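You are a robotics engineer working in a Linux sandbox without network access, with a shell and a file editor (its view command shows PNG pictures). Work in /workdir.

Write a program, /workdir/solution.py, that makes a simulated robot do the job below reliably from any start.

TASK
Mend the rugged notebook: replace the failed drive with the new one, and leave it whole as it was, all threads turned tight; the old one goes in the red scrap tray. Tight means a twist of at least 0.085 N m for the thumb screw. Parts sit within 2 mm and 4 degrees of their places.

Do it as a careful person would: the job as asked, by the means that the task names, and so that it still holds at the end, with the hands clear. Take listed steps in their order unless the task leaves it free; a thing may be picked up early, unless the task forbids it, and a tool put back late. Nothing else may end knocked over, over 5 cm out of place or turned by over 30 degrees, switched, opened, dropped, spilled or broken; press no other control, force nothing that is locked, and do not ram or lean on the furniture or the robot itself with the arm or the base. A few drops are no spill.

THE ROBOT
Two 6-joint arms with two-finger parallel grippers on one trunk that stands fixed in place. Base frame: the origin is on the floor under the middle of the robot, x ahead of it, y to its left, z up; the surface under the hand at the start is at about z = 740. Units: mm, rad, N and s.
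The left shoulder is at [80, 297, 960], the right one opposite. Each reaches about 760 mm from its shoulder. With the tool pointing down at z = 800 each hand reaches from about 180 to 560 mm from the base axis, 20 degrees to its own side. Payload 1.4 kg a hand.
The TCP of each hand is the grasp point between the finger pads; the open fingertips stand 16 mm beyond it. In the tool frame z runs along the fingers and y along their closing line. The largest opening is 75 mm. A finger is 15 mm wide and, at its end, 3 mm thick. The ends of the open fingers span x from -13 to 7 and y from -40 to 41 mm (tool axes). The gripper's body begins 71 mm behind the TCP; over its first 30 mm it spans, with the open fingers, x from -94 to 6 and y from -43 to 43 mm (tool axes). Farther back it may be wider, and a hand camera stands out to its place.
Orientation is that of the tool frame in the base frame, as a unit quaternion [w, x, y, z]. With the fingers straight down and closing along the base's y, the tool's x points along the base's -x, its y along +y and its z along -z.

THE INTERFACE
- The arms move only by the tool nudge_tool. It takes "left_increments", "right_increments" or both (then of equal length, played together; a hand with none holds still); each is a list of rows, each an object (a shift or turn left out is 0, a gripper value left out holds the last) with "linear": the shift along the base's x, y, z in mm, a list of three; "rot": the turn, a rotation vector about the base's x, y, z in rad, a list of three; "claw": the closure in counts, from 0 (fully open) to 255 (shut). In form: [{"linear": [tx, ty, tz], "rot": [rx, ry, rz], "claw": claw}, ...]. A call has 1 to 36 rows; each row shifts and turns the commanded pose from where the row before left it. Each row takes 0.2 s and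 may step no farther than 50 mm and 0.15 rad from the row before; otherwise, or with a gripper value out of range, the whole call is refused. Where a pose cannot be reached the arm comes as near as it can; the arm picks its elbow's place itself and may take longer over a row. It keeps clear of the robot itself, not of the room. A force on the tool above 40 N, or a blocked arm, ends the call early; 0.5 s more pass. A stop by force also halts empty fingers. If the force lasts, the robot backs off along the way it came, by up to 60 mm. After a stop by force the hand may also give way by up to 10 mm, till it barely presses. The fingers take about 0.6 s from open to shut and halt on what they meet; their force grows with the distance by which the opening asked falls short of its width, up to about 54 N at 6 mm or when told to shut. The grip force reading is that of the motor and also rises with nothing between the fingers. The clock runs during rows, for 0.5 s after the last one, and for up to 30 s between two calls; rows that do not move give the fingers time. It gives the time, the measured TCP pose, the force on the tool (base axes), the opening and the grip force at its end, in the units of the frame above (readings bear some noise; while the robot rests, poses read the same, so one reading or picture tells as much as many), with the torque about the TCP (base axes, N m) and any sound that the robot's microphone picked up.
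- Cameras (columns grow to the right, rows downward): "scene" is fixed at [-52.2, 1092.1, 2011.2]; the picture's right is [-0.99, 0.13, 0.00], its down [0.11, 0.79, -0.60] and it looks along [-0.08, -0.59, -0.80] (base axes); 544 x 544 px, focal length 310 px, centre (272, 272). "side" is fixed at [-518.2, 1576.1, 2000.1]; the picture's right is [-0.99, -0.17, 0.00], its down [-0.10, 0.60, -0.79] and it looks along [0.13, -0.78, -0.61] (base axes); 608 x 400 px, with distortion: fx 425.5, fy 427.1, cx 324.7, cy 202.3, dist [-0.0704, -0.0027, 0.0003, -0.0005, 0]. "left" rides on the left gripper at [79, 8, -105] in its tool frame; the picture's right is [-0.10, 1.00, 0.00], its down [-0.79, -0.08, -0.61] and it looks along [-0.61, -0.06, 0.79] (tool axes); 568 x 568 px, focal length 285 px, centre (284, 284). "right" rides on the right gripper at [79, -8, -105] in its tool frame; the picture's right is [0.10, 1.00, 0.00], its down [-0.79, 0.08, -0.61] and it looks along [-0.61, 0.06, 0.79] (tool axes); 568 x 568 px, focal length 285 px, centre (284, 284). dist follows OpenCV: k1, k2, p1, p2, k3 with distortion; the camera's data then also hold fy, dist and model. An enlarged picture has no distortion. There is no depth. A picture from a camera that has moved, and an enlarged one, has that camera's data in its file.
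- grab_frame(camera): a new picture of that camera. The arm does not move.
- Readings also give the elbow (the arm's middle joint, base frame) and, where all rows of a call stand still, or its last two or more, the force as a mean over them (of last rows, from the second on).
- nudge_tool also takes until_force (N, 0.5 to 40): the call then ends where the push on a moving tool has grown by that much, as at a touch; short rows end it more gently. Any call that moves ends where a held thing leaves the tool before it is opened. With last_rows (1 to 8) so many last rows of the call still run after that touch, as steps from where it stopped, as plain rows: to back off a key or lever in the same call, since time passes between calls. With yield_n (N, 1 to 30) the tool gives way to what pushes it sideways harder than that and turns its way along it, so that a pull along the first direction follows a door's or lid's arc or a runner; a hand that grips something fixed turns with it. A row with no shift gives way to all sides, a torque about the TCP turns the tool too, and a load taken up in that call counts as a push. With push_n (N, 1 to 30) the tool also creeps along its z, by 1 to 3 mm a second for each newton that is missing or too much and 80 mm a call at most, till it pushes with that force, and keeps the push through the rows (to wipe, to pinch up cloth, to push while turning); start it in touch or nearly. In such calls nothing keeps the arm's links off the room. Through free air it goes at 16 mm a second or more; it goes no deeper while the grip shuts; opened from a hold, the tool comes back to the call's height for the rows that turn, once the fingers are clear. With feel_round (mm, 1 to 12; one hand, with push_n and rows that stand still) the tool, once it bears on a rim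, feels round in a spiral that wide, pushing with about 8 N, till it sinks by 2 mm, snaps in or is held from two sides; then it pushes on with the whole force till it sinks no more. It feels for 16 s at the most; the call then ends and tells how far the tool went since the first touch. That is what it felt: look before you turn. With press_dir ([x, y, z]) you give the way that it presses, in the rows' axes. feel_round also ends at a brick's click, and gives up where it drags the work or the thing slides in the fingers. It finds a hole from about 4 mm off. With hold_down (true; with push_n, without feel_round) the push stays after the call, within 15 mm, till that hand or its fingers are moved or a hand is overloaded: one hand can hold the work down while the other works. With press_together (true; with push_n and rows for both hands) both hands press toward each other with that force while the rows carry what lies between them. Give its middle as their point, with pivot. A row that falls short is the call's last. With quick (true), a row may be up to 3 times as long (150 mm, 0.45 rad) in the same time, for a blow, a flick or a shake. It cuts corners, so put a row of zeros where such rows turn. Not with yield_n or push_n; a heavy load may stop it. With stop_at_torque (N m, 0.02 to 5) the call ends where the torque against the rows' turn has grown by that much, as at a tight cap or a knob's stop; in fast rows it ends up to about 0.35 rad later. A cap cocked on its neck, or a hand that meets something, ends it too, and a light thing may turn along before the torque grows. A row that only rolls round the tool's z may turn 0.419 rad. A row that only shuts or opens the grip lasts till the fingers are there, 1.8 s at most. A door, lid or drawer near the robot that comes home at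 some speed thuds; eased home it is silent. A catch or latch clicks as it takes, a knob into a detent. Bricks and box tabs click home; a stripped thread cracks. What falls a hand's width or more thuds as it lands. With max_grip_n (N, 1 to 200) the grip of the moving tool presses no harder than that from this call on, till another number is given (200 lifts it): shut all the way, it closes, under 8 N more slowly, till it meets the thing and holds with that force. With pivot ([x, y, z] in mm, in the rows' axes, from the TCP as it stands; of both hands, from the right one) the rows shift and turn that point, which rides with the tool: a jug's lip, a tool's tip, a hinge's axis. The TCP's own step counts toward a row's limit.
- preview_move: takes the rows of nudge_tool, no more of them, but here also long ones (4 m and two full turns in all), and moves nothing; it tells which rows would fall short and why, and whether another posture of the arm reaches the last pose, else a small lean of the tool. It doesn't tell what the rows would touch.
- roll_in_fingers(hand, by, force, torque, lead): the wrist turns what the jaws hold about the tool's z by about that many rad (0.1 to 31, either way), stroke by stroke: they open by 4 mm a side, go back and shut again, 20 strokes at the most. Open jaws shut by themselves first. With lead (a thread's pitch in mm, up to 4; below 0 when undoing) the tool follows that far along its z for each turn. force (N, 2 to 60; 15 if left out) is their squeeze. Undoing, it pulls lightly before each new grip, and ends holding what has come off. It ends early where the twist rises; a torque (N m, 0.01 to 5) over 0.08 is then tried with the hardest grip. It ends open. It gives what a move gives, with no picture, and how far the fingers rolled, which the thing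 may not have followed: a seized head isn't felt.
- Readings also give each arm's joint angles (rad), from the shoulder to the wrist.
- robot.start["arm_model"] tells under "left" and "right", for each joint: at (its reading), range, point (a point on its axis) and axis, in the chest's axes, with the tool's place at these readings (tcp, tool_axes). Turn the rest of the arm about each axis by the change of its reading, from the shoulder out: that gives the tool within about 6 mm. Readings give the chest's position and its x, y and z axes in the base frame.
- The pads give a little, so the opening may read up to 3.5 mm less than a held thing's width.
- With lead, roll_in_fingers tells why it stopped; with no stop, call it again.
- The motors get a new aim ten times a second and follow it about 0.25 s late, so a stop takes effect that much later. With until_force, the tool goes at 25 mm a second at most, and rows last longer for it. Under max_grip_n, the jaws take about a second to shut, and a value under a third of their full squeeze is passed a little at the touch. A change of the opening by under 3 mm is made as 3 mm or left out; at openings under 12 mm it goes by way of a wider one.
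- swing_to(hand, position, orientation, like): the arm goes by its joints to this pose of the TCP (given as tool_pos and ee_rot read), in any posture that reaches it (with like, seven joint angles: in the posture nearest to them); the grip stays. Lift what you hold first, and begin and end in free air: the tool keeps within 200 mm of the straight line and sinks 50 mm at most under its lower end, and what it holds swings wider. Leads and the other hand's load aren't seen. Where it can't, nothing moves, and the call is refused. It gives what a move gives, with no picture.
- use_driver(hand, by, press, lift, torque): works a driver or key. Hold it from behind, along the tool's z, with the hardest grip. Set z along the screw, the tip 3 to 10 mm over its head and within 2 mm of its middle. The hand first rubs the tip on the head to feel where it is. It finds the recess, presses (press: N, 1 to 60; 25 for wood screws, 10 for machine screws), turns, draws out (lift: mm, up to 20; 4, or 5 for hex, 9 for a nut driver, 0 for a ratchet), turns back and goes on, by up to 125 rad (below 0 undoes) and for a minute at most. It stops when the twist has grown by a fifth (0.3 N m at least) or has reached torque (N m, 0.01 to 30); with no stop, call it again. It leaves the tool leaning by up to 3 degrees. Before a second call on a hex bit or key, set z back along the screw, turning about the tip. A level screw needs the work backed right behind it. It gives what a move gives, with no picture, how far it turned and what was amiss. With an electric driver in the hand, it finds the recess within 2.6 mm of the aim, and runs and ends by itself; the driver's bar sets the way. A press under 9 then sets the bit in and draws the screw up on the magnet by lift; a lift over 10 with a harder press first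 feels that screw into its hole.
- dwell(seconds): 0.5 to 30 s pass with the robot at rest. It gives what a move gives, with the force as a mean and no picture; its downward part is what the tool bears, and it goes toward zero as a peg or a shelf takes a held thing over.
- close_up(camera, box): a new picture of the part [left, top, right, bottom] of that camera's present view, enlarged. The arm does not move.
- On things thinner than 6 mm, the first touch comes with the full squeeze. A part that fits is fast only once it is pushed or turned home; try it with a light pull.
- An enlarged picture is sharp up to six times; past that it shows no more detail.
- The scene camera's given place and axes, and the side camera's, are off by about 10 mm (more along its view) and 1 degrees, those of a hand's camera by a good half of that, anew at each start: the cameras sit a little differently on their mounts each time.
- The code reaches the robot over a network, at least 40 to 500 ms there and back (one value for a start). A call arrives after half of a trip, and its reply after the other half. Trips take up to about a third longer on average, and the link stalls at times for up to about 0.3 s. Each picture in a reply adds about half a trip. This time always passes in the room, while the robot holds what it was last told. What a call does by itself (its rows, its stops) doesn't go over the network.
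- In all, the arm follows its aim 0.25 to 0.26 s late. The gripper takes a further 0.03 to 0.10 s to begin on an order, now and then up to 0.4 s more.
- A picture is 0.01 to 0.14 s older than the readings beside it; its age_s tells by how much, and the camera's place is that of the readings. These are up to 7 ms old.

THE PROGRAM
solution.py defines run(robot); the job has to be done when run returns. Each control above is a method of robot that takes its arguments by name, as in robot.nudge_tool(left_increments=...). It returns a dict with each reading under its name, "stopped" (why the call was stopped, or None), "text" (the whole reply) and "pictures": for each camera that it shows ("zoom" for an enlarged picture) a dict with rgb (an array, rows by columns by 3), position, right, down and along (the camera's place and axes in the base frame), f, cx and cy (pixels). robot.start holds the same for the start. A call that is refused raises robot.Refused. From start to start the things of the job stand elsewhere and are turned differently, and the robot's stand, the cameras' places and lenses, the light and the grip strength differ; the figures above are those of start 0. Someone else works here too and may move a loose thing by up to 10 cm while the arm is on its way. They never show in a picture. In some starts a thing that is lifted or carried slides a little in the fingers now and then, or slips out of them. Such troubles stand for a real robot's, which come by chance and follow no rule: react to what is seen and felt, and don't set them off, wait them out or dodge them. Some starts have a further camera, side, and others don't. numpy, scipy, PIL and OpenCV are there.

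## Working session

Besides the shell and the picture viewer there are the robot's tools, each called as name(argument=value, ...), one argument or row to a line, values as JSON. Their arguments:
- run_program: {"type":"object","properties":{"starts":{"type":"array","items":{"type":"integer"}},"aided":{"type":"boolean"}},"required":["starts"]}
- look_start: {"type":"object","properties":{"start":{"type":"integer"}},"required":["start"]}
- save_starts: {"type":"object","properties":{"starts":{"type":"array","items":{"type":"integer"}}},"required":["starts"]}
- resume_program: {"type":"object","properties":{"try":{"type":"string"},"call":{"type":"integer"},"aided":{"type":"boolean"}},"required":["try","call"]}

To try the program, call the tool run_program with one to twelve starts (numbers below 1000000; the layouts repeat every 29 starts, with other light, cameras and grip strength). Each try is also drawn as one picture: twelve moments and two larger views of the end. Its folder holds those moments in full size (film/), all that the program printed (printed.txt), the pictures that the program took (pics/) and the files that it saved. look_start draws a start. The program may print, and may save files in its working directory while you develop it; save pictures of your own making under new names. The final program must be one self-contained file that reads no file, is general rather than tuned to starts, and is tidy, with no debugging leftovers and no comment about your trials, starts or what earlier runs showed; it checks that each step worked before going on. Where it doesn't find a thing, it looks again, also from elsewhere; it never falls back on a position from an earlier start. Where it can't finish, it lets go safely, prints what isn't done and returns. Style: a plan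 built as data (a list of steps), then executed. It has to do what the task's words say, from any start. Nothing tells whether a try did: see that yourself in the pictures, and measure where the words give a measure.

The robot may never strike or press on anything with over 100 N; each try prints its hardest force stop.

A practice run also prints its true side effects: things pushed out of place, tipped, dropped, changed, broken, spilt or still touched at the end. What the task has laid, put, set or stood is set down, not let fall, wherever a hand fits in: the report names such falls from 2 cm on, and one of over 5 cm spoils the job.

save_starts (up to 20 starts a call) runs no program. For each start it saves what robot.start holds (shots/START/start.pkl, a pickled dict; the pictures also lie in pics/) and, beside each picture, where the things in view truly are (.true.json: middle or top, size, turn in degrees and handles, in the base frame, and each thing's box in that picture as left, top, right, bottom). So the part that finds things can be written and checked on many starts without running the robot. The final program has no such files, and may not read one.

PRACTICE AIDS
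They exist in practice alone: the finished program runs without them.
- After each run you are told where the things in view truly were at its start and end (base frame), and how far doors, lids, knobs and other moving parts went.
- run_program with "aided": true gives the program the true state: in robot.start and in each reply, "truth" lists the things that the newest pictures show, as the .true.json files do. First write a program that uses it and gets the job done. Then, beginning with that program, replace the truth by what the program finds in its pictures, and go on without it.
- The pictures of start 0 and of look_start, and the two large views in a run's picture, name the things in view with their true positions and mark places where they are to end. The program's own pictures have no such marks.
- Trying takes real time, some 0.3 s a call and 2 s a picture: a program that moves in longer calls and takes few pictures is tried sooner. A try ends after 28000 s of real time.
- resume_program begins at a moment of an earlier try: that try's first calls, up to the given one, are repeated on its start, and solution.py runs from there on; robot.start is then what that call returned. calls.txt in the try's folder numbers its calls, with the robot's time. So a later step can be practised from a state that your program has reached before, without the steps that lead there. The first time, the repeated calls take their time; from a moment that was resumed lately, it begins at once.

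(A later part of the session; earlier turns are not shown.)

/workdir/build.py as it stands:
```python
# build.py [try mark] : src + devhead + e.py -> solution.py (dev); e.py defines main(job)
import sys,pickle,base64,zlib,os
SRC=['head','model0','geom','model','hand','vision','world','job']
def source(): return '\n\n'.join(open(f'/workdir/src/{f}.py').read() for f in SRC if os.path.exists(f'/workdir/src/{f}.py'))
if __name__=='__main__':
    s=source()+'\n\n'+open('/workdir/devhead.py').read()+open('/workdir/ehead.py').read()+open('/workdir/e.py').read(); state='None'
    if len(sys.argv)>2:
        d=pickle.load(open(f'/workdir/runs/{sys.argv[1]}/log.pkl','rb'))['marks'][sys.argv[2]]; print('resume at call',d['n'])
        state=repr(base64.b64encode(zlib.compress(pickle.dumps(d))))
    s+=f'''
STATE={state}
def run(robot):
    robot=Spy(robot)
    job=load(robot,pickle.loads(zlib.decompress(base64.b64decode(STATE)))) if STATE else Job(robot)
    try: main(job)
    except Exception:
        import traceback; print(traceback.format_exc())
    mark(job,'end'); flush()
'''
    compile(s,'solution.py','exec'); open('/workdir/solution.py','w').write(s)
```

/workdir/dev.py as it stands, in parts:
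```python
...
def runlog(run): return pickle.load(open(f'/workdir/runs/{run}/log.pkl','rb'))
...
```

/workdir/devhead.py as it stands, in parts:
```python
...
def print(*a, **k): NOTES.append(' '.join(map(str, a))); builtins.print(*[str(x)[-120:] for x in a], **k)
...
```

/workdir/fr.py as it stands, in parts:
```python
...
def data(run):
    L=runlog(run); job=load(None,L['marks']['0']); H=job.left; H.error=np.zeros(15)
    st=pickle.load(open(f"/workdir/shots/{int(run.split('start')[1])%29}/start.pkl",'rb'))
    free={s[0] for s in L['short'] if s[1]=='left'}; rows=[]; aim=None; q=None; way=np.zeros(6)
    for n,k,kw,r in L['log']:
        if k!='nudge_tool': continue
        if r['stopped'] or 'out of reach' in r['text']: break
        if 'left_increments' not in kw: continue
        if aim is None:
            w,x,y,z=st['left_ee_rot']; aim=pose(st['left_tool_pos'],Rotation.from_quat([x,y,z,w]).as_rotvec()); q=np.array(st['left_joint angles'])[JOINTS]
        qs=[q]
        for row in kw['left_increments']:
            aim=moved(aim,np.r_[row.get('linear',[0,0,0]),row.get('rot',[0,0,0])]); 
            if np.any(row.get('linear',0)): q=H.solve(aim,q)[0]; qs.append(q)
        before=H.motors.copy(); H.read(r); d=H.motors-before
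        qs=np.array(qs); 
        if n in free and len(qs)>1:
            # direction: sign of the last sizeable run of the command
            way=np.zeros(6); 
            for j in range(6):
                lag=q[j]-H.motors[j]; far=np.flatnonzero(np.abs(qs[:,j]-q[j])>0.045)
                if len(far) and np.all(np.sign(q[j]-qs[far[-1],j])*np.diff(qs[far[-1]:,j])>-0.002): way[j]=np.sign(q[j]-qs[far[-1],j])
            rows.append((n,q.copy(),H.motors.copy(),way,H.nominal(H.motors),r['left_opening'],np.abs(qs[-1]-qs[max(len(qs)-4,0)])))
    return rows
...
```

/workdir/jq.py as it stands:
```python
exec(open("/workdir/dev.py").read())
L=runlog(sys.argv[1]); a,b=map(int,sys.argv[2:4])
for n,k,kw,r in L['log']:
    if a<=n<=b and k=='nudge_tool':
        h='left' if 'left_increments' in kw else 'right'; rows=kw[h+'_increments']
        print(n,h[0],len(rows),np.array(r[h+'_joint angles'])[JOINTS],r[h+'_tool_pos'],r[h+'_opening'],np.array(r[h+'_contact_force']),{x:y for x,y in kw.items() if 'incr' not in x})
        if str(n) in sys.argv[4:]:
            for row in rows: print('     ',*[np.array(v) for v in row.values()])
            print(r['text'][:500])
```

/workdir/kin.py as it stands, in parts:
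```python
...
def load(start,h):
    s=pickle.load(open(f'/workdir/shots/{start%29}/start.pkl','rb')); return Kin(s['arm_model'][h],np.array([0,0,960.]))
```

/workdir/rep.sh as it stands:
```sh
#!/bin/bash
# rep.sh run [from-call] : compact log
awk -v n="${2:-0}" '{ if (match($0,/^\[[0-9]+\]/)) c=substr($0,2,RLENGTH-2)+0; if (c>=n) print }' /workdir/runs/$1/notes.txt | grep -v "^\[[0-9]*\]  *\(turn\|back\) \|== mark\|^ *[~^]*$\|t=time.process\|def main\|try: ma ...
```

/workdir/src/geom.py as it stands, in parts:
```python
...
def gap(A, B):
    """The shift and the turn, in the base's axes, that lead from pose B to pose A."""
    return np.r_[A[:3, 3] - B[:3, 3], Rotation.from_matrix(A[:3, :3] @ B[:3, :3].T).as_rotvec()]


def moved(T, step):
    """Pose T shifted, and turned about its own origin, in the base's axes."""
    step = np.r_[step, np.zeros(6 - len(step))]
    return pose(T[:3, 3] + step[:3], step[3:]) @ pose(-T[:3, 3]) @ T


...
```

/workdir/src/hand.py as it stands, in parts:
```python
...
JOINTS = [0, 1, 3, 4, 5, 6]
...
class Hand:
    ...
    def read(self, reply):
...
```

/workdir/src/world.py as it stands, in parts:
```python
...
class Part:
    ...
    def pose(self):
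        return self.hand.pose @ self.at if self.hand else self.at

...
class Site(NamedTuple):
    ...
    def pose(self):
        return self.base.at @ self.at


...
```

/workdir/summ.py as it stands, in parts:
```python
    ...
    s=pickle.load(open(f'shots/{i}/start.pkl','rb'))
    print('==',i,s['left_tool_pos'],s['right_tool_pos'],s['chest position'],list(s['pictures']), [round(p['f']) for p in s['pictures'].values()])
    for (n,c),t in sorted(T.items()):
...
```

```bash
cd /workdir && for s in 46 32 50 30; do echo "=== $s"; grep -v "look\|mark\|loosened\|without" runs/044_start$s/notes.txt | sed "s/thumb screw/S/g; s/left hand out of reach, approached as far as the arm can//" | awk '/stroke|####/{print substr($0,1,70)} {buf[NR]=$0} /^[a-z]/{ if (NR-last>8 && cnt++<3) {for(i=NR-4;i<=NR;i++) print "   " substr(buf[i],1,150)}; last=NR}' | grep -v "####.*\(find\|take\|fit the [cnb][aeo][dwtv][d te][yd tr][ rie]* \)" | head -42; done
```

```text
=== 46
   [38]   shut 51.70 [-0.37  0.91 -0.53  0.07 -0.09  0.47]
   [46]   holding [-1.41 -3.36 -8.16 -0.87  0.25 -0.29] [-0.18 -0.35 19.82]
   [47] STOP stopped in row 13 (left hand): the held thing left the tool; the commanded pose is now the measured one
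   [47] EXTRA heard:pop
   stopped in row 13 (left hand): the held thing left the tool; the commanded pose is now the measured one
[93] stroke 0.45 -1.19 1.11
   [171]      back [-0.02  3.05  1.54]
   [171]    short [-0.02  3.05  1.28] [-6.  -0.6  0.1]
   [172]    short [-0.24 -5.45  0.06] [-5.87 -0.45  0.11]
   [174]   turn 4.87 22 0.00 -0.04 [ 6.75 -5.89 -2.87]
   the fingers have missed the left screw
[180] stroke 0.55 -1.19 1.21
[210] #### done 3 undo the cover's left screw cpu 12.56 time 611.50 [(
   [244]   align 2.23 [ 0.42  2.09 -1.57  0.78  0.4   0.51]
   [253]   align 5.30 [ -1.35   5.96 -12.09   1.15   0.94   0.19]
   [262]   align 3.84 [ 3.93 -3.39 11.53 -0.91 -1.36 -0.07]
   [265]   offset [-6.35  5.24 -8.06 -0.06  0.85  0.54] -7.95
   the left screw doesn't stand upright in the fingers
[340] #### done 4 put it in the block cpu 16.31 time 843.60 [('service
[340] stroke 0.65 -1.40 0.70
[367] stroke 0.72 -1.40 0.80
[413] stroke 0.65 -1.30 0.70
[440] stroke 0.65 -1.30 0.70
[478] stroke 0.65 -1.30 0.70
[508] #### FAILED 5 undo the cover's right screw cpu 27.08 time 1322.8
=== 32
[61] stroke 0.25 -1.59 1.41
[109] #### done 3 undo the cover's left screw cpu 8.39 time 327.40 [('
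[201] #### done 4 put it in the block cpu 9.00 time 466.60 [('service 
[201] stroke 0.45 -1.63 0.77
   [217]    short [-22.51 -10.26  -2.49] [-1.41 -1.94  7.29]
   [219] blocked [  -99.04   312.33  -637.87   614.92  -545.49 -1480.85]
   [220] EXTRA :row 14 (row 14: joint 4 at its end (1 is at the shoulder); short by 2.0 mm and 0.105 rad)
   [220]   turn 0.27 22 0.00 -0.05 [-13.96  -4.57  -1.74]
   the fingers have missed the right screw
[231] stroke 0.65 -1.72 0.88
[292] #### done 5 undo the cover's right screw cpu 13.56 time 746.50 [
[333] #### done 6 put it in the block cpu 11.66 time 819.30 [('service
[359] stroke 0.25 -1.78 1.22
[407] #### done 8 undo the caddy's screw cpu 8.03 time 1055.70 [('stee
[446] #### done 9 put it in the block cpu 4.91 time 1124.30 [('steel c
[535] #### done 13 put the failed drive in the tray cpu 20.80 time 133
[567] #### done 14 fit the new drive cpu 6.68 time 1403.30 [('service 
[625] stroke 0.25 1.21 -1.79
[678] #### done 16 fit the caddy's screw and tighten it cpu 15.26 time
[734] stroke 0.25 1.40 -1.60
   [780]    short [-11.89   9.81  -0.92] [2.31 2.28 5.99]
   [782] blocked [   2.62  107.5  -215.12  308.77  265.42 1793.53]
   [783] EXTRA :row 17 (row 17: joint 6 at its end (1 is at the shoulder); short by 1.0 mm and 0.052 rad)
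   [783]   screwed 0 200 0.00 0.05 [-11.96  -1.58  -0.85]
   the fingers have missed the left screw
[789] stroke 0.25 1.40 -1.60
   [805]    short [-10.88  11.63  -1.1 ] [-0.59  3.31  6.84]
   [807] blocked [ -28.37   89.79 -187.74  361.76  334.75 1760.82]
   [808] EXTRA :row 18 (row 18: joint 6 at its end (1 is at the shoulder); short by 1.0 mm and 0.14 rad)
   [808]   screwed 0 200 0.00 0.06 [ -4.07 -12.38  -0.92]
   the fingers have missed the left screw
[814] stroke 0.25 1.40 -1.60
[842] stroke 0.25 1.40 -1.60
[867] stroke 0.25 1.40 -1.60
[892] #### done 18 fit the cover's left screw and tighten it cpu 32.08
[937] stroke 0.55 0.77 -1.63
[1009] stroke 0.55 0.77 -1.63
[1041] stroke 0.55 0.77 -1.63
[1060] #### FAILED 19 fit the cover's right screw and tighten it cpu 2
=== 50
[62] stroke 0.25 -1.69 1.31
[110] #### done 3 undo the cover's left screw cpu 9.04 time 345.20 [('
[159] #### done 4 put it in the block cpu 7.31 time 432.70 [('service 
[159] stroke 0.65 -1.60 0.60
   [185]    short [  1.1  -12.73  -3.94] [-1.82  0.41  2.97]
   [186] blocked [ -84.12  310.8  -714.95  858.86 -344.47 -793.86]
   [187] EXTRA :row 9 (row 9: the arm can't take that pose from this posture; short by 4.0 mm and 0.209 rad)
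   [187]   turn 1.47 22 0.00 -0.11 [  8.85 -16.77   8.45]
   the fingers have missed the right screw
[195] stroke 0.65 -1.60 0.60
   [229]    short [ -5.49 -10.58  -6.19] [-3.6  0.7  2.7]
   [230] blocked [ -21.54 -194.67  381.95 -200.24  -29.9   -11.54]
   [230]    short [  6.86 -10.71  -3.87] [-2.55 -1.03  4.57]
   [231] EXTRA :row 1 (row 1: the arm can't take that pose from this posture; short by 18.0 mm and 0.017 rad)
   the left hand has fallen short
[237] stroke 0.65 -1.60 0.60
[279] #### done 5 undo the cover's right screw cpu 19.12 time 797.00 [
[396] #### done 6 put it in the block cpu 11.86 time 973.70 [('service
[423] stroke 0.25 -1.87 1.13
[472] #### done 8 undo the caddy's screw cpu 8.08 time 1218.60 [('stee
[541] #### done 9 put it in the block cpu 7.43 time 1330.10 [('steel c
[629] #### done 13 put the failed drive in the tray cpu 24.37 time 154
[659] #### done 14 fit the new drive cpu 5.37 time 1618.30 [('service 
[719] stroke 0.25 1.12 -1.88
[771] #### done 16 fit the caddy's screw and tighten it cpu 14.80 time
[848] stroke 0.25 1.32 -1.68
[905] #### done 18 fit the cover's left screw and tighten it cpu 21.02
[977] stroke 0.65 0.60 -1.60
   [1041] EXTRA :row 9 (row 9: the arm can't take that pose from this posture; short by 2.0 mm and 0.14 rad)
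   [1042] blocked [ 260.76  231.6  -491.85  435.78 1187.65 2049.49]
   [1043] EXTRA :row 7 (row 7: the arm can't take that pose from this posture; short by 1.0 mm and 0.122 rad)
   [1043]   screwed 0 200 0.00 0.01 [-3.67 23.25  4.69]
   the fingers have missed the right screw
[1049] stroke 0.65 0.60 -1.60
[1072] #### done 19 fit the cover's right screw and tighten it cpu 34.
[1102] #### done 20 fit the battery cpu 5.76 time 2781.90 [('service c
[1103] #### done fin finish cpu 0.06 time 2787.90 [('service cover', [
=== 30
[59] stroke 0.25 -1.60 1.40
[107] #### done 3 undo the cover's left screw cpu 8.53 time 317.50 [('
[156] #### done 4 put it in the block cpu 4.34 time 391.70 [('service 
[156] stroke 0.25 -1.96 1.04
[205] #### done 5 undo the cover's right screw cpu 7.17 time 578.40 [(
[246] #### done 6 put it in the block cpu 7.34 time 643.20 [('service 
[275] stroke 0.25 -1.81 1.19
[323] #### done 8 undo the caddy's screw cpu 7.55 time 877.70 [('steel
[361] #### done 9 put it in the block cpu 5.51 time 940.60 [('steel ca
[421] #### done 13 put the failed drive in the tray cpu 11.05 time 107
[451] #### done 14 fit the new drive cpu 5.94 time 1131.20 [('steel ca
[516] stroke 0.25 1.19 -1.81
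[568] #### done 16 fit the caddy's screw and tighten it cpu 15.92 time
[642] stroke 0.25 1.40 -1.60
   [688] blocked [ -25.35   44.2   -93.73  299.6   326.48 1769.76]
   [688]    short [ 5.73 -9.72 -0.56] [ 2.25 -0.42  1.89]
   [690] blocked [ -10.93   53.35 -107.54  274.7   302.76 1772.69]
   [691] STOP stopped in row 15 (left hand): the held thing left the tool; the commanded pose is now the measured one
   stopped in row 15 (left hand): the held thing left the tool; the commanded pose is now the measured one
[697] stroke 0.25 1.40 -1.60
[722] #### done 18 fit the cover's left screw and tighten it cpu 21.81
   [722] #### done 18 fit the cover's left screw and tighten it cpu 21.81 time 1867.80 [('steel caddy', [460.0, 120.0, 771.0], -90.0, 0), ('service cover
   [722] route right screw left 12.80 0.25 notebook [ 76.  -88.   50.8] -0.46
   [723] blocked [  12.79 -106.77  209.49 -149.53   -1.69   12.55]
   [725] EXTRA :row 1 (row 1: the arm can't take that pose from this posture; short by 6.0 mm and 0.0 rad)
   the left hand has fallen short
[766] stroke 0.25 1.04 -1.96
[818] #### done 19 fit the cover's right screw and tighten it cpu 19.9
[848] #### done 20 fit the battery cpu 5.40 time 2192.70 [('steel cadd
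[849] #### done fin finish cpu 0.07 time 2198.30 [('steel caddy', [460
```

```bash
cd /workdir && export OMP_NUM_THREADS=1; grep "^\[68[3-9]\]\|^\[69[01]\]\|^\[72[0-5]\]" runs/044_start30/notes.txt | grep -v look | cut -c1-170; python jq.py 044_start30 684 691 687 | cut -c1-150| grep -v "^left_\|^right_"; python jq.py 044_start46 236 262 | cut -c1-110; grep "^\[21[0-9]\] route" runs/044_start46/notes.txt
```

```text
[683]   screwed 0.00 22 12.90 0.10 [-0.24  3.99 -0.08]
[684]      back [1.23 0.48 0.87]
[685]   screwed 0 200 12.60 0.22 [-0.69 -0.17 -0.07]
[686] EXTRA left hand out of reach, approached as far as the arm can:row 1 (row 1: the arm can't take that pose from this posture; short by 0.0 mm and 0.052 rad)
[686] blocked [  -5.54   32.93  -65.3   228.63  312.61 1765.78]
[686]      back [-2.1   3.35  0.64]
[686]    short [-2.1   3.35  0.64] [ 1.  -0.5 -0.3]
[688] blocked [ -25.35   44.2   -93.73  299.6   326.48 1769.76]
[688]    short [ 5.73 -9.72 -0.56] [ 2.25 -0.42  1.89]
[690] blocked [ -10.93   53.35 -107.54  274.7   302.76 1772.69]
[691] STOP stopped in row 15 (left hand): the held thing left the tool; the commanded pose is now the measured one
[691] == mark trouble691
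[721] EXTRA left hand out of reach, approached as far as the arm can:row 8 (row 8: joint 6 at its end (1 is at the shoulder); short by 2.0 mm and 0.07 rad)
[722]   screw [-0.06 -0.31 -0.24  0.41 -0.89 -5.74] [('thumb screw', [460.0, 173.0, 773.0], -139.0, 0), ('thumb screw', [510.0, 253.0, 786.0], -160.0, 0), ('thumb screw',
[722] #### done 18 fit the cover's left screw and tighten it cpu 21.81 time 1867.80 [('steel caddy', [460.0, 120.0, 771.0], -90.0, 0), ('service cover', [460.0, 166.0, 78
[722] == mark 18
[722] route right screw left 12.80 0.25 notebook [ 76.  -88.   50.8] -0.46
[723] blocked [  12.79 -106.77  209.49 -149.53   -1.69   12.55]
[724]   loosened notebook:1.00 old drive:0.93 tray:0.98 block:0.54 right screw:1.00
[725] EXTRA left hand out of reach, approached as far as the arm can:row 1 (row 1: the arm can't take that pose from this posture; short by 6.0 mm and 0.0 rad)
[725] == mark trouble725
684 l 14 [0.09 0.81 1.37 0.92 1.8  1.5 ] [512.2, 252.3, 804.7] 25.8 [-2.1  0.1 -0.5] {'quick': True}
685 l 18 [ 0.1   0.78  1.44  0.69  1.49 -0.27] [509.4, 250.6, 803.6] 12.6 [-4.4  0.6  1.7] {'max_grip_n': 200, 'quick': False}
686 l 10 [ 0.1   0.78  1.44  0.69  1.49 -0.27] [510.2, 251.9, 804.3] 26.4 [ 1.  -0.5 -0.3] {'quick': True}
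687 l 36 [ 0.12  0.81  1.38  0.9   1.31 -1.36] [506.1, 245.0, 803.9] 26.4 [ 1.2 -1.3  0.5] {}
      [-0.03 -0.27  0.4 ] [ 0.   -0.   -0.14]
      [-0.03 -0.27  0.4 ] [ 0.   -0.   -0.14]
      [-0.03 -0.27  0.4 ] [ 0.   -0.   -0.14]
      [-0.03 -0.27  0.4 ] [ 0.   -0.   -0.14]
      [-0.03 -0.27  0.4 ] [ 0.   -0.   -0.14]
      [-0.03 -0.27  0.4 ] [ 0.   -0.   -0.14]
      [-0.03 -0.27  0.4 ] [ 0.   -0.   -0.14]
      [-0.03 -0.27  0.4 ] [ 0.   -0.   -0.14]
      [-0.03 -0.27  0.4 ] [ 0.   -0.   -0.14]
      [-0.03 -0.27  0.4 ] [ 0.   -0.   -0.14]
      [-0.03 -0.27  0.4 ] [ 0.   -0.   -0.14]
      [-0.03 -0.27  0.4 ] [ 0.   -0.   -0.14]
      [-0.03 -0.27  0.4 ] [ 0.   -0.   -0.14]
      [ 0.09  0.75 -0.01] [ 0.   -0.    0.01]
      [ 1.96 -0.2   0.13] [-0.   -0.01  0.01]
      [ 0.03 -0.01 -0.  ] [-0.    0.    0.01]
      [-3.25  0.32 -2.37] [0.   0.01 0.01]
      [ 0.04 -0.01 -0.  ] [-0.    0.    0.02]
      [ 0.04 -0.01 -0.  ] [-0.    0.    0.02]
      [ 2.53 -0.26  6.99] [-0.   -0.02  0.02]
      [ 0.05 -0.01 -0.  ] [-0.    0.    0.02]
      [ 0.46  3.95 -0.  ] [-0.    0.    0.03]
      [ 0.06 -0.02 -0.  ] [-0.    0.    0.03]
      [ 0.06 -0.02 -0.  ] [-0.    0.    0.03]
      [ 0.06 -0.02 -0.01] [-0.    0.    0.03]
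      [ 0.07 -0.02 -0.01] [-0.    0.    0.03]
      [ 0.07 -0.02 -0.01] [-0.    0.    0.04]
      [ 0.07 -0.02 -0.01] [-0.    0.    0.04]
      [ 0.07 -0.02 -0.01] [-0.    0.    0.04]
      [ 0.07 -0.02 -0.01] [-0.    0.    0.04]
      [-3.63  0.31 -0.3 ] [0.   0.02 0.04]
      [ 0.06 -0.02 -0.01] [-0.    0.    0.04]
      [ 0.06 -0.02 -0.01] [-0.    0.    0.04]
      [ 0.06 -0.02 -0.01] [-0.    0.    0.04]
      [ 6.27 -0.57  4.62] [-0.   -0.02  0.04]
      [ 0.05 -0.02 -0.01] [-0.    0.    0.05]
time_s: 1737.8
688 l 35 [ 0.13  0.77  1.47  0.62  1.47 -0.27] [517.7, 237.1, 803.7] 26.4 [ 2.2 -0.9  1.8] {}
689 l 36 [ 0.13  0.81  1.39  0.85  1.33 -1.38] [516.5, 240.0, 803.7] 26.4 [ 5.4 -1.5  4.3] {}
690 l 36 [ 0.11  0.76  1.48  0.64  1.5  -0.27] [510.0, 251.4, 803.5] 26.4 [2.1 1.  4.3] {}
691 l 20 [ 0.12  0.81  1.39  0.97  1.29 -1.76] [503.7, 240.6, 803.6] 0.0 [1.9 0.3 0.2] {'max_grip_n': 200, 'quick': False}
237 l 3 [0.74 1.4  0.32 0.92 1.64 0.02] [516.8, -103.8, 800.3] 12.6 [-0.4  0.4  0. ] {}
238 l 3 [0.76 1.41 0.25 0.96 1.63 0.03] [509.0, -112.0, 807.8] 12.6 [ 0.7 -0.6 -0.3] {}
239 l 3 [0.74 1.4  0.3  0.93 1.64 0.03] [517.8, -102.9, 802.4] 12.6 [-3.   2.7  0.8] {}
240 l 3 [0.74 1.43 0.24 0.96 1.62 0.03] [516.1, -106.5, 803.9] 12.6 [ 0.1 -1.1  0.1] {}
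241 l 3 [0.74 1.42 0.28 0.95 1.63 0.02] [510.9, -104.3, 794.6] 12.6 [-0.3  0.4  0.3] {}
242 l 3 [0.74 1.42 0.25 0.95 1.63 0.02] [516.0, -109.1, 807.6] 12.6 [ 0.5  0.  -0.4] {}
243 l 3 [0.74 1.38 0.38 0.9  1.64 0.02] [510.5, -101.7, 790.1] 12.6 [ 0.   0.  -0.7] {}
244 l 3 [0.75 1.33 0.43 0.85 1.63 0.02] [512.6, -110.4, 804.3] 12.6 [ 1.2 -1.2 -1.5] {}
246 l 3 [0.76 1.33 0.45 0.85 1.63 0.02] [507.6, -109.9, 800.8] 12.6 [-3.7  2.7  0.7] {}
247 l 3 [0.75 1.33 0.44 0.85 1.63 0.02] [512.1, -109.9, 806.2] 12.6 [-2.9  2.  -0.4] {}
248 l 3 [0.74 1.33 0.44 0.85 1.63 0.02] [514.1, -106.7, 802.9] 12.6 [-6.4  6.7  0.9] {}
249 l 3 [0.74 1.33 0.41 0.86 1.62 0.02] [515.5, -109.8, 810.8] 12.6 [-2.8  2.   0. ] {}
250 l 3 [0.76 1.33 0.48 0.83 1.62 0.03] [505.9, -110.7, 794.2] 12.6 [ 1.9 -1.2 -1. ] {}
251 l 3 [0.74 1.34 0.38 0.87 1.63 0.02] [519.1, -109.8, 813.2] 12.6 [ 3.4 -2.8 -1. ] {}
252 l 3 [0.75 1.35 0.41 0.87 1.63 0.02] [510.2, -111.1, 802.8] 12.6 [-0.7 -0.5 -0.4] {}
253 l 3 [0.76 1.39 0.29 0.93 1.63 0.03] [511.8, -115.8, 814.4] 12.6 [-0.7 -0.1  0.4] {}
255 l 3 [0.76 1.39 0.32 0.93 1.63 0.02] [509.1, -110.3, 803.0] 12.6 [-3.3  2.5  1.1] {}
256 l 3 [0.76 1.39 0.3  0.93 1.63 0.02] [511.2, -112.8, 806.9] 12.6 [-0.6  0.6  1.3] {}
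257 l 3 [0.75 1.38 0.37 0.9  1.63 0.02] [509.4, -107.4, 794.9] 12.6 [-1.4  1.3 -0.2] {}
258 l 3 [0.76 1.41 0.26 0.96 1.63 0.03] [506.6, -116.8, 809.4] 12.6 [-1.2  0.7  1.5] {}
259 l 3 [0.75 1.38 0.31 0.92 1.63 0.02] [516.6, -109.3, 809.6] 12.6 [-2.4  2.7  1.4] {}
260 l 3 [0.76 1.42 0.25 0.96 1.62 0.02] [507.4, -111.5, 800.9] 12.6 [-0.2  0.1 -0.2] {}
261 l 3 [0.76 1.42 0.27 0.95 1.63 0.02] [508.6, -110.4, 796.5] 12.6 [-0.2  0.1 -1.1] {}
262 l 3 [0.75 1.45 0.24 0.97 1.63 0.02] [506.1, -108.1, 790.2] 12.6 [-0.1 -0.6 -2.7] {}
[210] route left screw left 12.80 0.45 block [  0. -40.  16.] -0.72
```

```bash
cd /workdir && grep -c "out of reach" runs/0[34]*/notes.txt | tr '\n' ' ' | sed 's/runs\///g; s/\/notes.txt//g'; echo; grep -h "out of reach" runs/04[0-3]*/notes.txt runs/03*/notes.txt | sed 's/EXTRA left hand out of reach, approached as far as the arm can//' | cut -c1-220 | head -12; echo; grep -h "out of reach" runs/044*/notes.txt | sed 's/.*can:row//; s/ (row [0-9]*//' | grep -v "joint" | cut -c1-3,53-100 | tr '\n' ';'
```

```text
034_start0:1 034_start13:0 034_start5:0 034_start9:0 035_start0:0 035_start9:0 036_start0:0 036_start13:0 036_start9:0 037_start0:0 037_start13:0 037_start5:0 037_start9:0 038_start0:0 038_start13:0 038_start5:0 038_start9:0 039_start0:0 039_start11:0 039_start20:0 039_start4:0 040_start1:2 040_start13:0 040_start20:0 040_start4:0 041_start0:0 041_start13:6 041_start20:0 041_start4:0 042_start13:0 042_start20:0 043_start0:0 043_start20:0 043_start4:0 043_start8:0 044_start30:5 044_start32:36 044_start36:0 044_start38:0 044_start40:9 044_start42:0 044_start46:12 044_start50:13 
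[990] :row 1 (row 1: the arm can't take that pose from this posture; short by 0.0 mm and 0.052 rad)
[1006] :row 1 (row 1: the arm can't take that pose from this posture; short by 0.0 mm and 0.052 rad)
[429] :row 5 (row 5: the arm would meet the robot's body; short by 5.0 mm and 0.0 rad)
[440] :row 5 (row 5: the arm would meet the robot's body; short by 6.0 mm and 0.0 rad)
[453] :row 5 (row 5: the arm would meet the robot's body; short by 7.0 mm and 0.0 rad)
[462] :row 6 (row 6: the arm would meet the robot's body; short by 5.0 mm and 0.0 rad)
[471] :row 4 (row 4: the arm would meet the robot's body; short by 3.0 mm and 0.0 rad)
[473] :row 3 (row 3: the arm would meet the robot's body; short by 4.0 mm and 0.0 rad)
[554] :row 1 (row 1: the arm can't take that pose from this posture; short by 0.0 mm and 0.052 rad)

 1:short by 0.0 mm and 0.052 rad); 1:short by 0.0 mm and 0.052 rad); 1:short by 6.0 mm and 0.0 rad); 1:short by 0.0 mm and 0.052 rad); 1:short by 0.0 mm and 0.052 rad); 1:short by 0.0 mm and 0.052 rad); 1:short by 0.0 mm and 0.052 rad); 1:short by 0.0 mm and 0.052 rad); 1:short by 0.0 mm and 0.052 rad); 1:short by 0.0 mm and 0.07 rad); 5:short by 2.0 mm and 0.122 rad); 1:short by 0.0 mm and 0.07 rad); 1:short by 0.0 mm and 0.07 rad); 10 short by 2.0 mm and 0.122 rad); 3:short by 11.0 mm and 0.262 rad); 1:short by 0.0 mm and 0.052 rad); 1:short by 0.0 mm and 0.07 rad); 9:short by 2.0 mm and 0.122 rad); 3:short by 2.0 mm and 0.14 rad); 8:short by 3.0 mm and 0.122 rad); 1:short by 5.0 mm and 0.017 rad); 1:short by 0.0 mm and 0.052 rad); 9:short by 2.0 mm and 0.122 rad); 3:short by 2.0 mm and 0.14 rad); 13 short by 2.0 mm and 0.105 rad); 1:short by 0.0 mm and 0.07 rad); 3:short by 2.0 mm and 0.122 rad); 13 short by 1.0 mm and 0.087 rad); 1:short by 0.0 mm and 0.052 rad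); 2:short by 1.0 mm and 0.052 rad); 9:short by 4.0 mm and 0.209 rad); 1:short by 8.0 mm and 0.07 rad); 1:short by 0.0 mm and 0.052 rad); 2:short by 2.0 mm and 0.052 rad); 9:short by 4.0 mm and 0.209 rad); 1:short by 18.0 mm and 0.017 rad); 1:short by 0.0 mm and 0.052 rad); 6:short by 2.0 mm and 0.14 rad); 9:short by 2.0 mm and 0.14 rad); 7:short by 1.0 mm and 0.122 rad); 1:short by 3.0 mm and 0.122 rad);
```

```bash
cd /workdir && export OMP_NUM_THREADS=1; grep "^\[98[89]\]\|^\[99[01]\]" runs/040_start1/notes.txt | cut -c1-150; cat > shortrep.py <<'E'
exec(open("/workdir/dev.py").read())
for run in sys.argv[1:]:
    L=runlog(run); aim=None; big=[]
    for n,k,kw,r in L['log']:
        if n in L['views']: aim=L['views'][n][1]['hands'][0]['aim']
        if k!='nudge_tool' or 'left_increments' not in kw: continue
        w,x,y,z=r['left_ee_rot']; T=pose(r['left_tool_pos'],Rotation.from_quat([x,y,z,w]).as_rotvec())
        msg=[v for a,v in r.items() if 'out of reach' in a]
        if aim is not None:
            g=gap(aim,last)
            if msg or norm(g[3:])>0.045: big.append(f"{n} lag {norm(g[:3]):.0f}/{norm(g[3:]):.3f} {'Q' if kw.get('quick') else '-'} {'claw' if 'claw' in kw['left_increments'][0] else ''} j3 {r['left_joint angles'][3]:.2f} turned {norm(gap(T,last)[3:]):.2f} {re.sub('the arm.*by|of.*','',msg[0])[:60] if msg else ''}")
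            for row in kw['left_increments']: aim=moved(aim,np.r_[row.get('linear',[0,0,0]),row.get('rot',[0,0,0])])
        last=T
        if msg or r['stopped']: aim=None
    print(run,len(big)); print('\n'.join([b for b in big if 'row' in b or ' Q ' in b][:14]))
E
python shortrep.py 043_start0 043_start4 043_start20 044_start30 044_start32 044_start46 044_start50; python - <<'E'
import pickle
L=pickle.load(open('/workdir/runs/044_start30/log.pkl','rb'))
print([l for l in L['log'] if l[0]==686][0][3]['text'][-900:])
E
```

```text
[988]      back [0.32 0.61 0.33]
[989]   screwed 0 200 12.20 0.22 [-0.77 -0.68 -0.78]
[990] EXTRA left hand out of reach, approached as far as the arm can:row 1 (row 1: the arm can't take that pose from this posture; short by 0.0 mm and
[990] == mark trouble990
043_start0 41
72 lag 22/0.063 Q claw j3 0.73 turned 1.43 
189 lag 24/0.075 Q claw j3 0.69 turned 1.18 
191 lag 22/0.057 Q claw j3 0.72 turned 1.99 
193 lag 21/0.055 Q claw j3 0.68 turned 1.99 
195 lag 21/0.047 Q claw j3 0.70 turned 1.99 
197 lag 20/0.053 Q claw j3 0.68 turned 2.00 
199 lag 20/0.055 Q claw j3 0.73 turned 1.99 
201 lag 19/0.048 Q claw j3 0.69 turned 2.00 
203 lag 19/0.049 Q claw j3 0.65 turned 1.99 
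205 lag 19/0.054 Q claw j3 0.72 turned 2.00 
207 lag 19/0.055 Q claw j3 0.68 turned 1.99 
209 lag 20/0.054 Q claw j3 0.71 turned 1.99 
212 lag 20/0.052 Q claw j3 0.68 turned 2.00 
214 lag 20/0.045 Q claw j3 0.70 turned 2.00 
043_start4 102
73 lag 25/0.062 Q claw j3 0.76 turned 1.31 
75 lag 21/0.046 Q claw j3 0.73 turned 2.19 
77 lag 22/0.054 Q claw j3 0.76 turned 2.19 
84 lag 23/0.046 Q claw j3 0.74 turned 2.19 
86 lag 22/0.052 Q claw j3 0.74 turned 2.20 
90 lag 23/0.046 Q claw j3 0.75 turned 2.19 
96 lag 24/0.047 Q claw j3 0.75 turned 2.19 
98 lag 22/0.051 Q claw j3 0.75 turned 2.19 
101 lag 23/0.045 Q claw j3 0.76 turned 2.19 
103 lag 25/0.051 Q claw j3 0.73 turned 2.19 
105 lag 21/0.048 Q claw j3 0.74 turned 2.18 
107 lag 20/0.048 Q claw j3 0.75 turned 2.19 
109 lag 19/0.051 Q claw j3 0.74 turned 2.19 
112 lag 23/0.047 Q claw j3 0.72 turned 2.19 
043_start20 24
86 lag 18/0.046 Q claw j3 0.87 turned 1.49 
192 lag 24/0.069 Q claw j3 0.73 turned 1.19 
196 lag 21/0.049 Q claw j3 0.72 turned 1.99 
200 lag 20/0.046 Q claw j3 0.74 turned 1.99 
216 lag 22/0.047 Q claw j3 0.72 turned 1.99 
220 lag 21/0.045 Q claw j3 0.73 turned 2.00 
226 lag 23/0.045 Q claw j3 0.73 turned 2.00 
650 lag 16/0.056 Q claw j3 0.93 turned 2.07 
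652 lag 16/0.050 Q claw j3 0.93 turned 2.38 
770 lag 17/0.049 Q claw j3 0.67 turned 1.86 
839 lag 22/0.047 Q claw j3 0.72 turned 1.99 
859 lag 20/0.047 Q claw j3 0.73 turned 1.99 
863 lag 21/0.048 Q claw j3 0.71 turned 1.99 
883 lag 25/0.075 Q claw j3 0.73 turned 1.18 
044_start30 23
553 lag 16/0.045 Q claw j3 1.60 turned 2.99 
559 lag 14/0.056 Q claw j3 1.61 turned 1.78 
563 lag 15/0.052 Q claw j3 1.60 turned 2.38 
682 lag 19/0.045 Q claw j3 1.37 turned 2.99 
686 lag 20/0.049 Q claw j3 1.44 turned 0.01 row 1 (row 1:  0.0 mm and 0.052 rad)
710 lag 16/0.052 Q claw j3 1.45 turned 0.00 row 1 (row 1:  0.0 mm and 0.052 rad)
721 lag 13/1.463 Q  j3 1.29 turned 2.11 row 8 (row 8: joint 6 at its end (1 is at the shoulder); sho
725 lag 11/0.034 -  j3 0.34 turned 0.01 row 1 (row 1:  6.0 mm and 0.0 rad)
801 lag 16/0.046 Q claw j3 0.93 turned 2.99 
803 lag 17/0.047 Q claw j3 0.95 turned 2.98 
805 lag 18/0.047 Q claw j3 0.94 turned 2.99 
807 lag 17/0.049 Q claw j3 0.96 turned 2.98 
809 lag 16/0.050 Q claw j3 0.93 turned 1.78 
811 lag 15/0.046 Q claw j3 0.95 turned 2.08 
044_start32 35
215 lag 23/0.061 Q claw j3 1.20 turned 0.00 row 1 (row 1:  0.0 mm and 0.052 rad)
246 lag 26/0.070 Q claw j3 0.66 turned 1.54 
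248 lag 25/0.048 Q claw j3 0.68 turned 2.59 
258 lag 25/0.048 Q claw j3 0.64 turned 2.59 
272 lag 23/0.045 Q claw j3 0.66 turned 2.59 
665 lag 20/0.050 Q claw j3 1.32 turned 2.99 
667 lag 20/0.047 Q claw j3 1.32 turned 3.00 
669 lag 17/0.050 Q claw j3 1.33 turned 1.78 
671 lag 18/0.046 Q claw j3 1.32 turned 2.09 
673 lag 18/0.053 Q claw j3 1.32 turned 2.38 
772 lag 18/0.046 Q claw j3 1.02 turned 3.00 
778 lag 18/0.066 Q claw j3 1.15 turned 0.00 row 1 (row 1:  0.0 mm and 0.052 rad)
801 lag 17/0.050 Q claw j3 1.01 turned 2.99 
803 lag 17/0.053 Q claw j3 1.13 turned 0.01 row 1 (row 1:  0.0 mm and 0.052 rad)
044_start46 36
111 lag 24/0.075 Q claw j3 0.55 turned 1.38 
115 lag 18/0.049 Q claw j3 0.50 turned 2.28 
119 lag 22/0.052 Q claw j3 0.54 turned 2.28 
127 lag 19/0.049 Q claw j3 0.51 turned 2.28 
129 lag 16/0.046 Q claw j3 0.54 turned 2.28 
139 lag 16/0.048 Q claw j3 0.53 turned 2.29 
143 lag 15/0.046 Q claw j3 0.52 turned 2.29 
147 lag 17/0.050 Q claw j3 0.51 turned 2.29 
151 lag 14/0.046 Q claw j3 0.57 turned 2.29 
155 lag 16/0.049 Q claw j3 0.46 turned 2.30 
159 lag 17/0.053 Q claw j3 0.55 turned 2.29 
163 lag 19/0.048 Q claw j3 0.50 turned 2.29 
167 lag 23/0.059 Q claw j3 0.54 turned 2.29 
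171 lag 19/0.051 Q claw j3 0.52 turned 2.29 
044_start50 48
171 lag 27/0.067 Q claw j3 0.69 turned 1.30 
182 lag 23/0.047 Q claw j3 0.73 turned 0.00 row 1 (row 1:  0.0 mm and 0.052 rad)
205 lag 26/0.074 Q claw j3 0.72 turned 1.30 
207 lag 19/0.048 Q claw j3 0.71 turned 2.19 
217 lag 22/0.046 Q claw j3 0.72 turned 2.19 
219 lag 20/0.047 Q claw j3 0.69 turned 2.18 
221 lag 21/0.049 Q claw j3 0.72 turned 2.20 
223 lag 22/0.056 Q claw j3 0.70 turned 0.00 row 1 (row 1:  0.0 mm and 0.052 rad)
253 lag 25/0.058 Q claw j3 0.70 turned 1.30 
892 lag 22/0.047 Q claw j3 0.85 turned 1.78 
989 lag 23/0.046 Q claw j3 0.65 turned 2.20 
991 lag 25/0.051 Q claw j3 0.70 turned 2.20 
993 lag 24/0.048 Q claw j3 0.66 turned 2.20 
995 lag 22/0.050 Q claw j3 0.72 turned 2.19 
s: [510.2, 251.9, 804.3]
left_ee_rot: [0.122, 0.185, 0.975, -0.032]
left_contact_force: [1.0, -0.5, -0.3]
left_torque: [-0.01, -0.01, -0.02]
left_opening: 26.4
left_grasp_force: 0.0
left_joint angles: [0.101, 0.778, 0.0, 1.438, 0.688, 1.487, -0.265]
left_elbow: [263.9, 279.1, 1148.0]
left hand out of reach, approached as far as the arm can: row 1 (row 1: the arm can't take that pose from this posture; short by 0.0 mm and 0.052 rad)
right_tool_pos: [304.3, -421.0, 976.2]
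right_ee_rot: [0.08, 0.014, 0.997, 0.02]
right_contact_force: [-1.7, 0.6, -2.1]
right_torque: [-0.02, 0.0, -0.02]
right_opening: 0.0
right_grasp_force: 41.0
right_joint angles: [-0.457, 0.037, 0.0, 1.787, 1.19, 1.468, -0.422]
right_elbow: [87.2, -312.9, 1224.1]
left joints allow a turn about the tool's z of: [1.745, -2.443]
chest position: [-0.1, -0.1, 959.9]
chest axes: [[1.0, 0.0, 0.0], [0.0, 1.0, 0.0], [0.0, 0.0, 1.0]]
```

```bash
cd /workdir && export OMP_NUM_THREADS=1; cat > setrep.py <<'E'
exec(open("/workdir/dev.py").read())
for f in sorted(sum([glob.glob(f'/workdir/runs/{a}_*/log.pkl') for a in sys.argv[1:]],[])):
    L=pickle.load(open(f,'rb')); log={l[0]:l for l in L['log']}; a=[]
    for n,h,chi,way,sf,fr,w in L['short']:
        if h=='left' and len(log[n][2].get('left_increments',[]))==3 and chi<500: a.append((log[n][3]['left_joint angles'][3],norm(sf[:3])))
    a=np.array(a); print(f[14:-8].ljust(12),len(a),' | '.join(f'{len(b):3d} {np.sqrt((b**2).mean()) if len(b) else 0:4.1f}' for lo,hi in ((0,.45),(.45,.58),(.58,.7),(.7,.85),(.85,1.1),(1.1,1.5),(1.5,3)) for b in [a[(a[:,0]>lo)&(a[:,0]<=hi),1]]),np.median([s[5] for s in L['short'] if s[1]=='left'],0)*1e3)
E
python setrep.py 043 044; ./rep.sh 044_start38 440 150 | tail -32 | head -22; ./rep.sh 044_start42 440 150 | head -8
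```

```text
043_start0   97  10  6.0 |  14  5.0 |  28  2.3 |  11  2.3 |  31  1.7 |   1  0.3 |   2  0.5 [ 3.54 15.59  6.71  4.17  6.5   6.19]
043_start20  129   1 14.9 |  25  3.0 |  28  2.4 |  18  3.1 |  19  1.7 |   4  0.7 |  34  0.9 [ 3.8  14.51  6.27  5.4   5.69  6.81]
043_start4   227   0  0.0 |  15  4.7 |  81  2.6 | 115  2.1 |   2  0.4 |  10  1.4 |   4  0.8 [ 5.   15.55  5.73  4.31  5.94  6.1 ]
043_start8   109   0  0.0 |   0  0.0 |  16  2.6 |  33  2.7 |  21  2.3 |  19  1.3 |  20  1.0 [ 4.57 14.93  7.31  5.9   5.22  5.01]
044_start30  107   0  0.0 |   5  3.0 |  27  2.8 |   2  1.3 |  24  1.2 |  16  1.4 |  33  0.8 [ 4.82 15.34  8.43  6.7   4.91  7.47]
044_start32  137  41  5.7 |  19  6.1 |  21  2.5 |  10  1.9 |  22  2.2 |  19  1.4 |   5  1.1 [ 5.3  15.21  5.91  4.26  6.19  5.4 ]
044_start36  99   1  3.9 |  28  3.6 |   9  4.5 |   8  1.2 |  21  1.7 |  10  1.6 |  22  1.4 [ 4.71 14.57  6.52  4.78  6.45  6.74]
044_start38  36   0  0.0 |   2  6.6 |   4  1.9 |  20  1.7 |   9  1.3 |   1  1.6 |   0  0.0 [ 3.71 14.7   7.91  5.11  6.18  6.7 ]
044_start40  25   0  0.0 |   9  4.0 |   0  0.0 |   0  0.0 |   2  1.2 |  10  1.7 |   4  1.1 [ 3.61 14.88  6.19  4.98  4.67  5.33]
044_start42  47   0  0.0 |   0  0.0 |   0  0.0 |   0  0.0 |   0  0.0 |  25  1.0 |  22  1.5 [ 3.22 13.01  8.79  7.56  4.68  7.12]
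044_start46  114  61  8.2 |  38  4.4 |   3  3.5 |   9  3.1 |   0  0.0 |   2  0.9 |   1  0.6 [ 3.32 13.07  5.95  3.92  6.66  5.57]
044_start50  221   9  5.4 |  71  4.9 |  45  4.6 |  29  3.0 |  35  1.7 |  12  1.6 |  20  1.0 [ 4.92 14.95  5.89  4.59  5.21  6.18]
[441] look nb:0.65 old drive:0.89 new drive:0.93 tray:0.86 block:0.88 left screw:0.73 right screw:0.77 inner screw:0.71
[442]   put [-0.05 -0.32 -0.21 -0.15 -0.13 -0.01] [1.15 0.04 1.92]
[447] look nb:0.82 old drive:1.00 new drive:0.84 tray:0.96 block:0.83 left screw:1.00 right screw:1.00 inner screw:1.00
[447] #### done 13 put the failed drive in the tray cpu 22.99 time 1155.90 [(steel caddy, [358, 455, 754], -90, 0), (cover, [432, 441, 746], 0, 0), (d
[447] route new drive left 5.20 0.25 notebook [ 26. -60.  21.] 0.00
[450] look new drive:1.00 block:0.34 inner screw:0.94
[450]   without new drive:1.00 inner screw:0.94
[452] look new drive:1.00 block:0.35
[452]   without new drive:1.00
[453]   align 0.67 [ 0.24  0.24 -2.31  0.17 -0.05  0.13]
[454]   at grip [-0.59  1.24 -0.    0.3   0.16 -0.07] [ 0.65 -0.88  3.23]
[456]   shut 4.10 [-0.13  0.52  0.97  0.17  0.07 -0.07]
[457] look new drive:1.00 block:0.36
[457]   without new drive:1.00
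the left hand doesnt reach that far
the left hand doesnt reach that far
the left hand doesnt reach that far
the left hand doesnt reach that far
the left hand doesnt reach that far
[466] #### FAILED 14 fit the new drive cpu 4.01 time 1195.20 [(steel caddy, [358, 455, 754], -90, 0), (cover, [432, 441, 746], 0, 0), (drive, [347, -1
Traceback (most recent call last):
  File "solution.py", line 1593, in run
[446] sites 196
I find no way for the new drive
[454] sites 197
I find no way for the new drive
[454] #### FAILED 14 fit the new drive cpu 6.70 time 1235.80 [(cover, [326, 555, 746], 0, 0), (drive, [237, -125, 750], 110, 0), (battery, [332, 441, 
Traceback (most recent call last):
  File "solution.py", line 1593, in run
  File "solution.py", line 1587, in main
```

```bash
cd /workdir && export OMP_NUM_THREADS=1; cat > setrep2.py <<'E'
exec(open("/workdir/dev.py").read())
a=[]
for f in sorted(sum([glob.glob(f'/workdir/runs/{a}_*/log.pkl') for a in sys.argv[1:]],[])):
    L=pickle.load(open(f,'rb')); log={l[0]:l for l in L['log']}; qs={}; q=None
    for l in L['log']:
        if 'left_joint angles' in l[3]: p,q=q,np.array(l[3]['left_joint angles'])[JOINTS]; qs[l[0]]=(p,q)
    for n,h,chi,way,sf,fr,w in L['short']:
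        p,q=qs[n]
        if h=='left' and chi<200 and p is not None: a.append((q[2],len(log[n][2]['left_increments']),abs(q-p)[2],way[1:4].all(),*sf[:3],way[2],bool(log[n][2].get('quick')),way[1:3].any()))
a=np.array(a)
for name,m in (('wrist only',(a[:,1]==3)&(a[:,9]==0)),('small all',(a[:,1]==3)&(a[:,3]==1)),('dj3 .03-.1',(a[:,1]>3)&(a[:,3]==1)&(a[:,2]>.03)&(a[:,2]<.1)),('dj3>.1 bend',(a[:,3]==1)&(a[:,2]>.1)&(a[:,7]>0)&(a[:,8]==0)),('dj3>.1 ext',(a[:,3]==1)&(a[:,2]>.1)&(a[:,7]<0)&(a[:,8]==0)),('quick',a[:,8]==1)):
    print(name.ljust(12),' | '.join(f'{len(b):3d} xy{np.sqrt((b[:,4:6]**2).sum(1).mean()) if len(b) else 0:4.1f} z{np.sqrt((b[:,6]**2).mean()) if len(b) else 0:4.1f}' for lo,hi in ((.45,.58),(.58,.7),(.7,.85),(.85,1.1),(1.1,1.5),(1.5,3)) for b in [a[m&(a[:,0]>lo)&(a[:,0]<=hi)]]))
E
python setrep2.py 043 044
```

```text
wrist only    61 xy 2.5 z 0.6 | 118 xy 1.7 z 0.2 | 128 xy 1.5 z 0.3 | 111 xy 1.2 z 0.3 |  82 xy 1.2 z 0.1 | 131 xy 0.9 z 0.1
small all    108 xy 2.5 z 4.5 |  87 xy 2.0 z 3.2 |  77 xy 1.7 z 2.4 |  50 xy 1.4 z 1.6 |  23 xy 1.0 z 1.3 |  16 xy 1.0 z 1.1
dj3 .03-.1    43 xy 4.6 z 7.0 | 157 xy 2.7 z 3.1 | 197 xy 1.2 z 1.8 | 174 xy 2.0 z 2.4 | 161 xy 1.1 z 1.7 | 176 xy 1.3 z 1.4
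dj3>.1 bend   16 xy 6.4 z13.1 |  64 xy 6.6 z 4.0 |  53 xy 1.7 z 2.9 |  45 xy 1.5 z 2.2 |  72 xy 1.6 z 2.1 |  88 xy 2.7 z 2.8
dj3>.1 ext    36 xy 2.7 z 4.6 |   9 xy 1.6 z 4.1 |   9 xy 1.7 z 1.6 |  27 xy 1.7 z 1.6 |  40 xy 1.8 z 1.6 |  47 xy 1.4 z 1.7
quick         35 xy 3.3 z 2.8 | 207 xy 1.3 z 1.9 | 350 xy 1.1 z 1.2 | 284 xy 2.0 z 1.7 | 262 xy 2.8 z 1.4 | 165 xy 3.9 z 1.1
```

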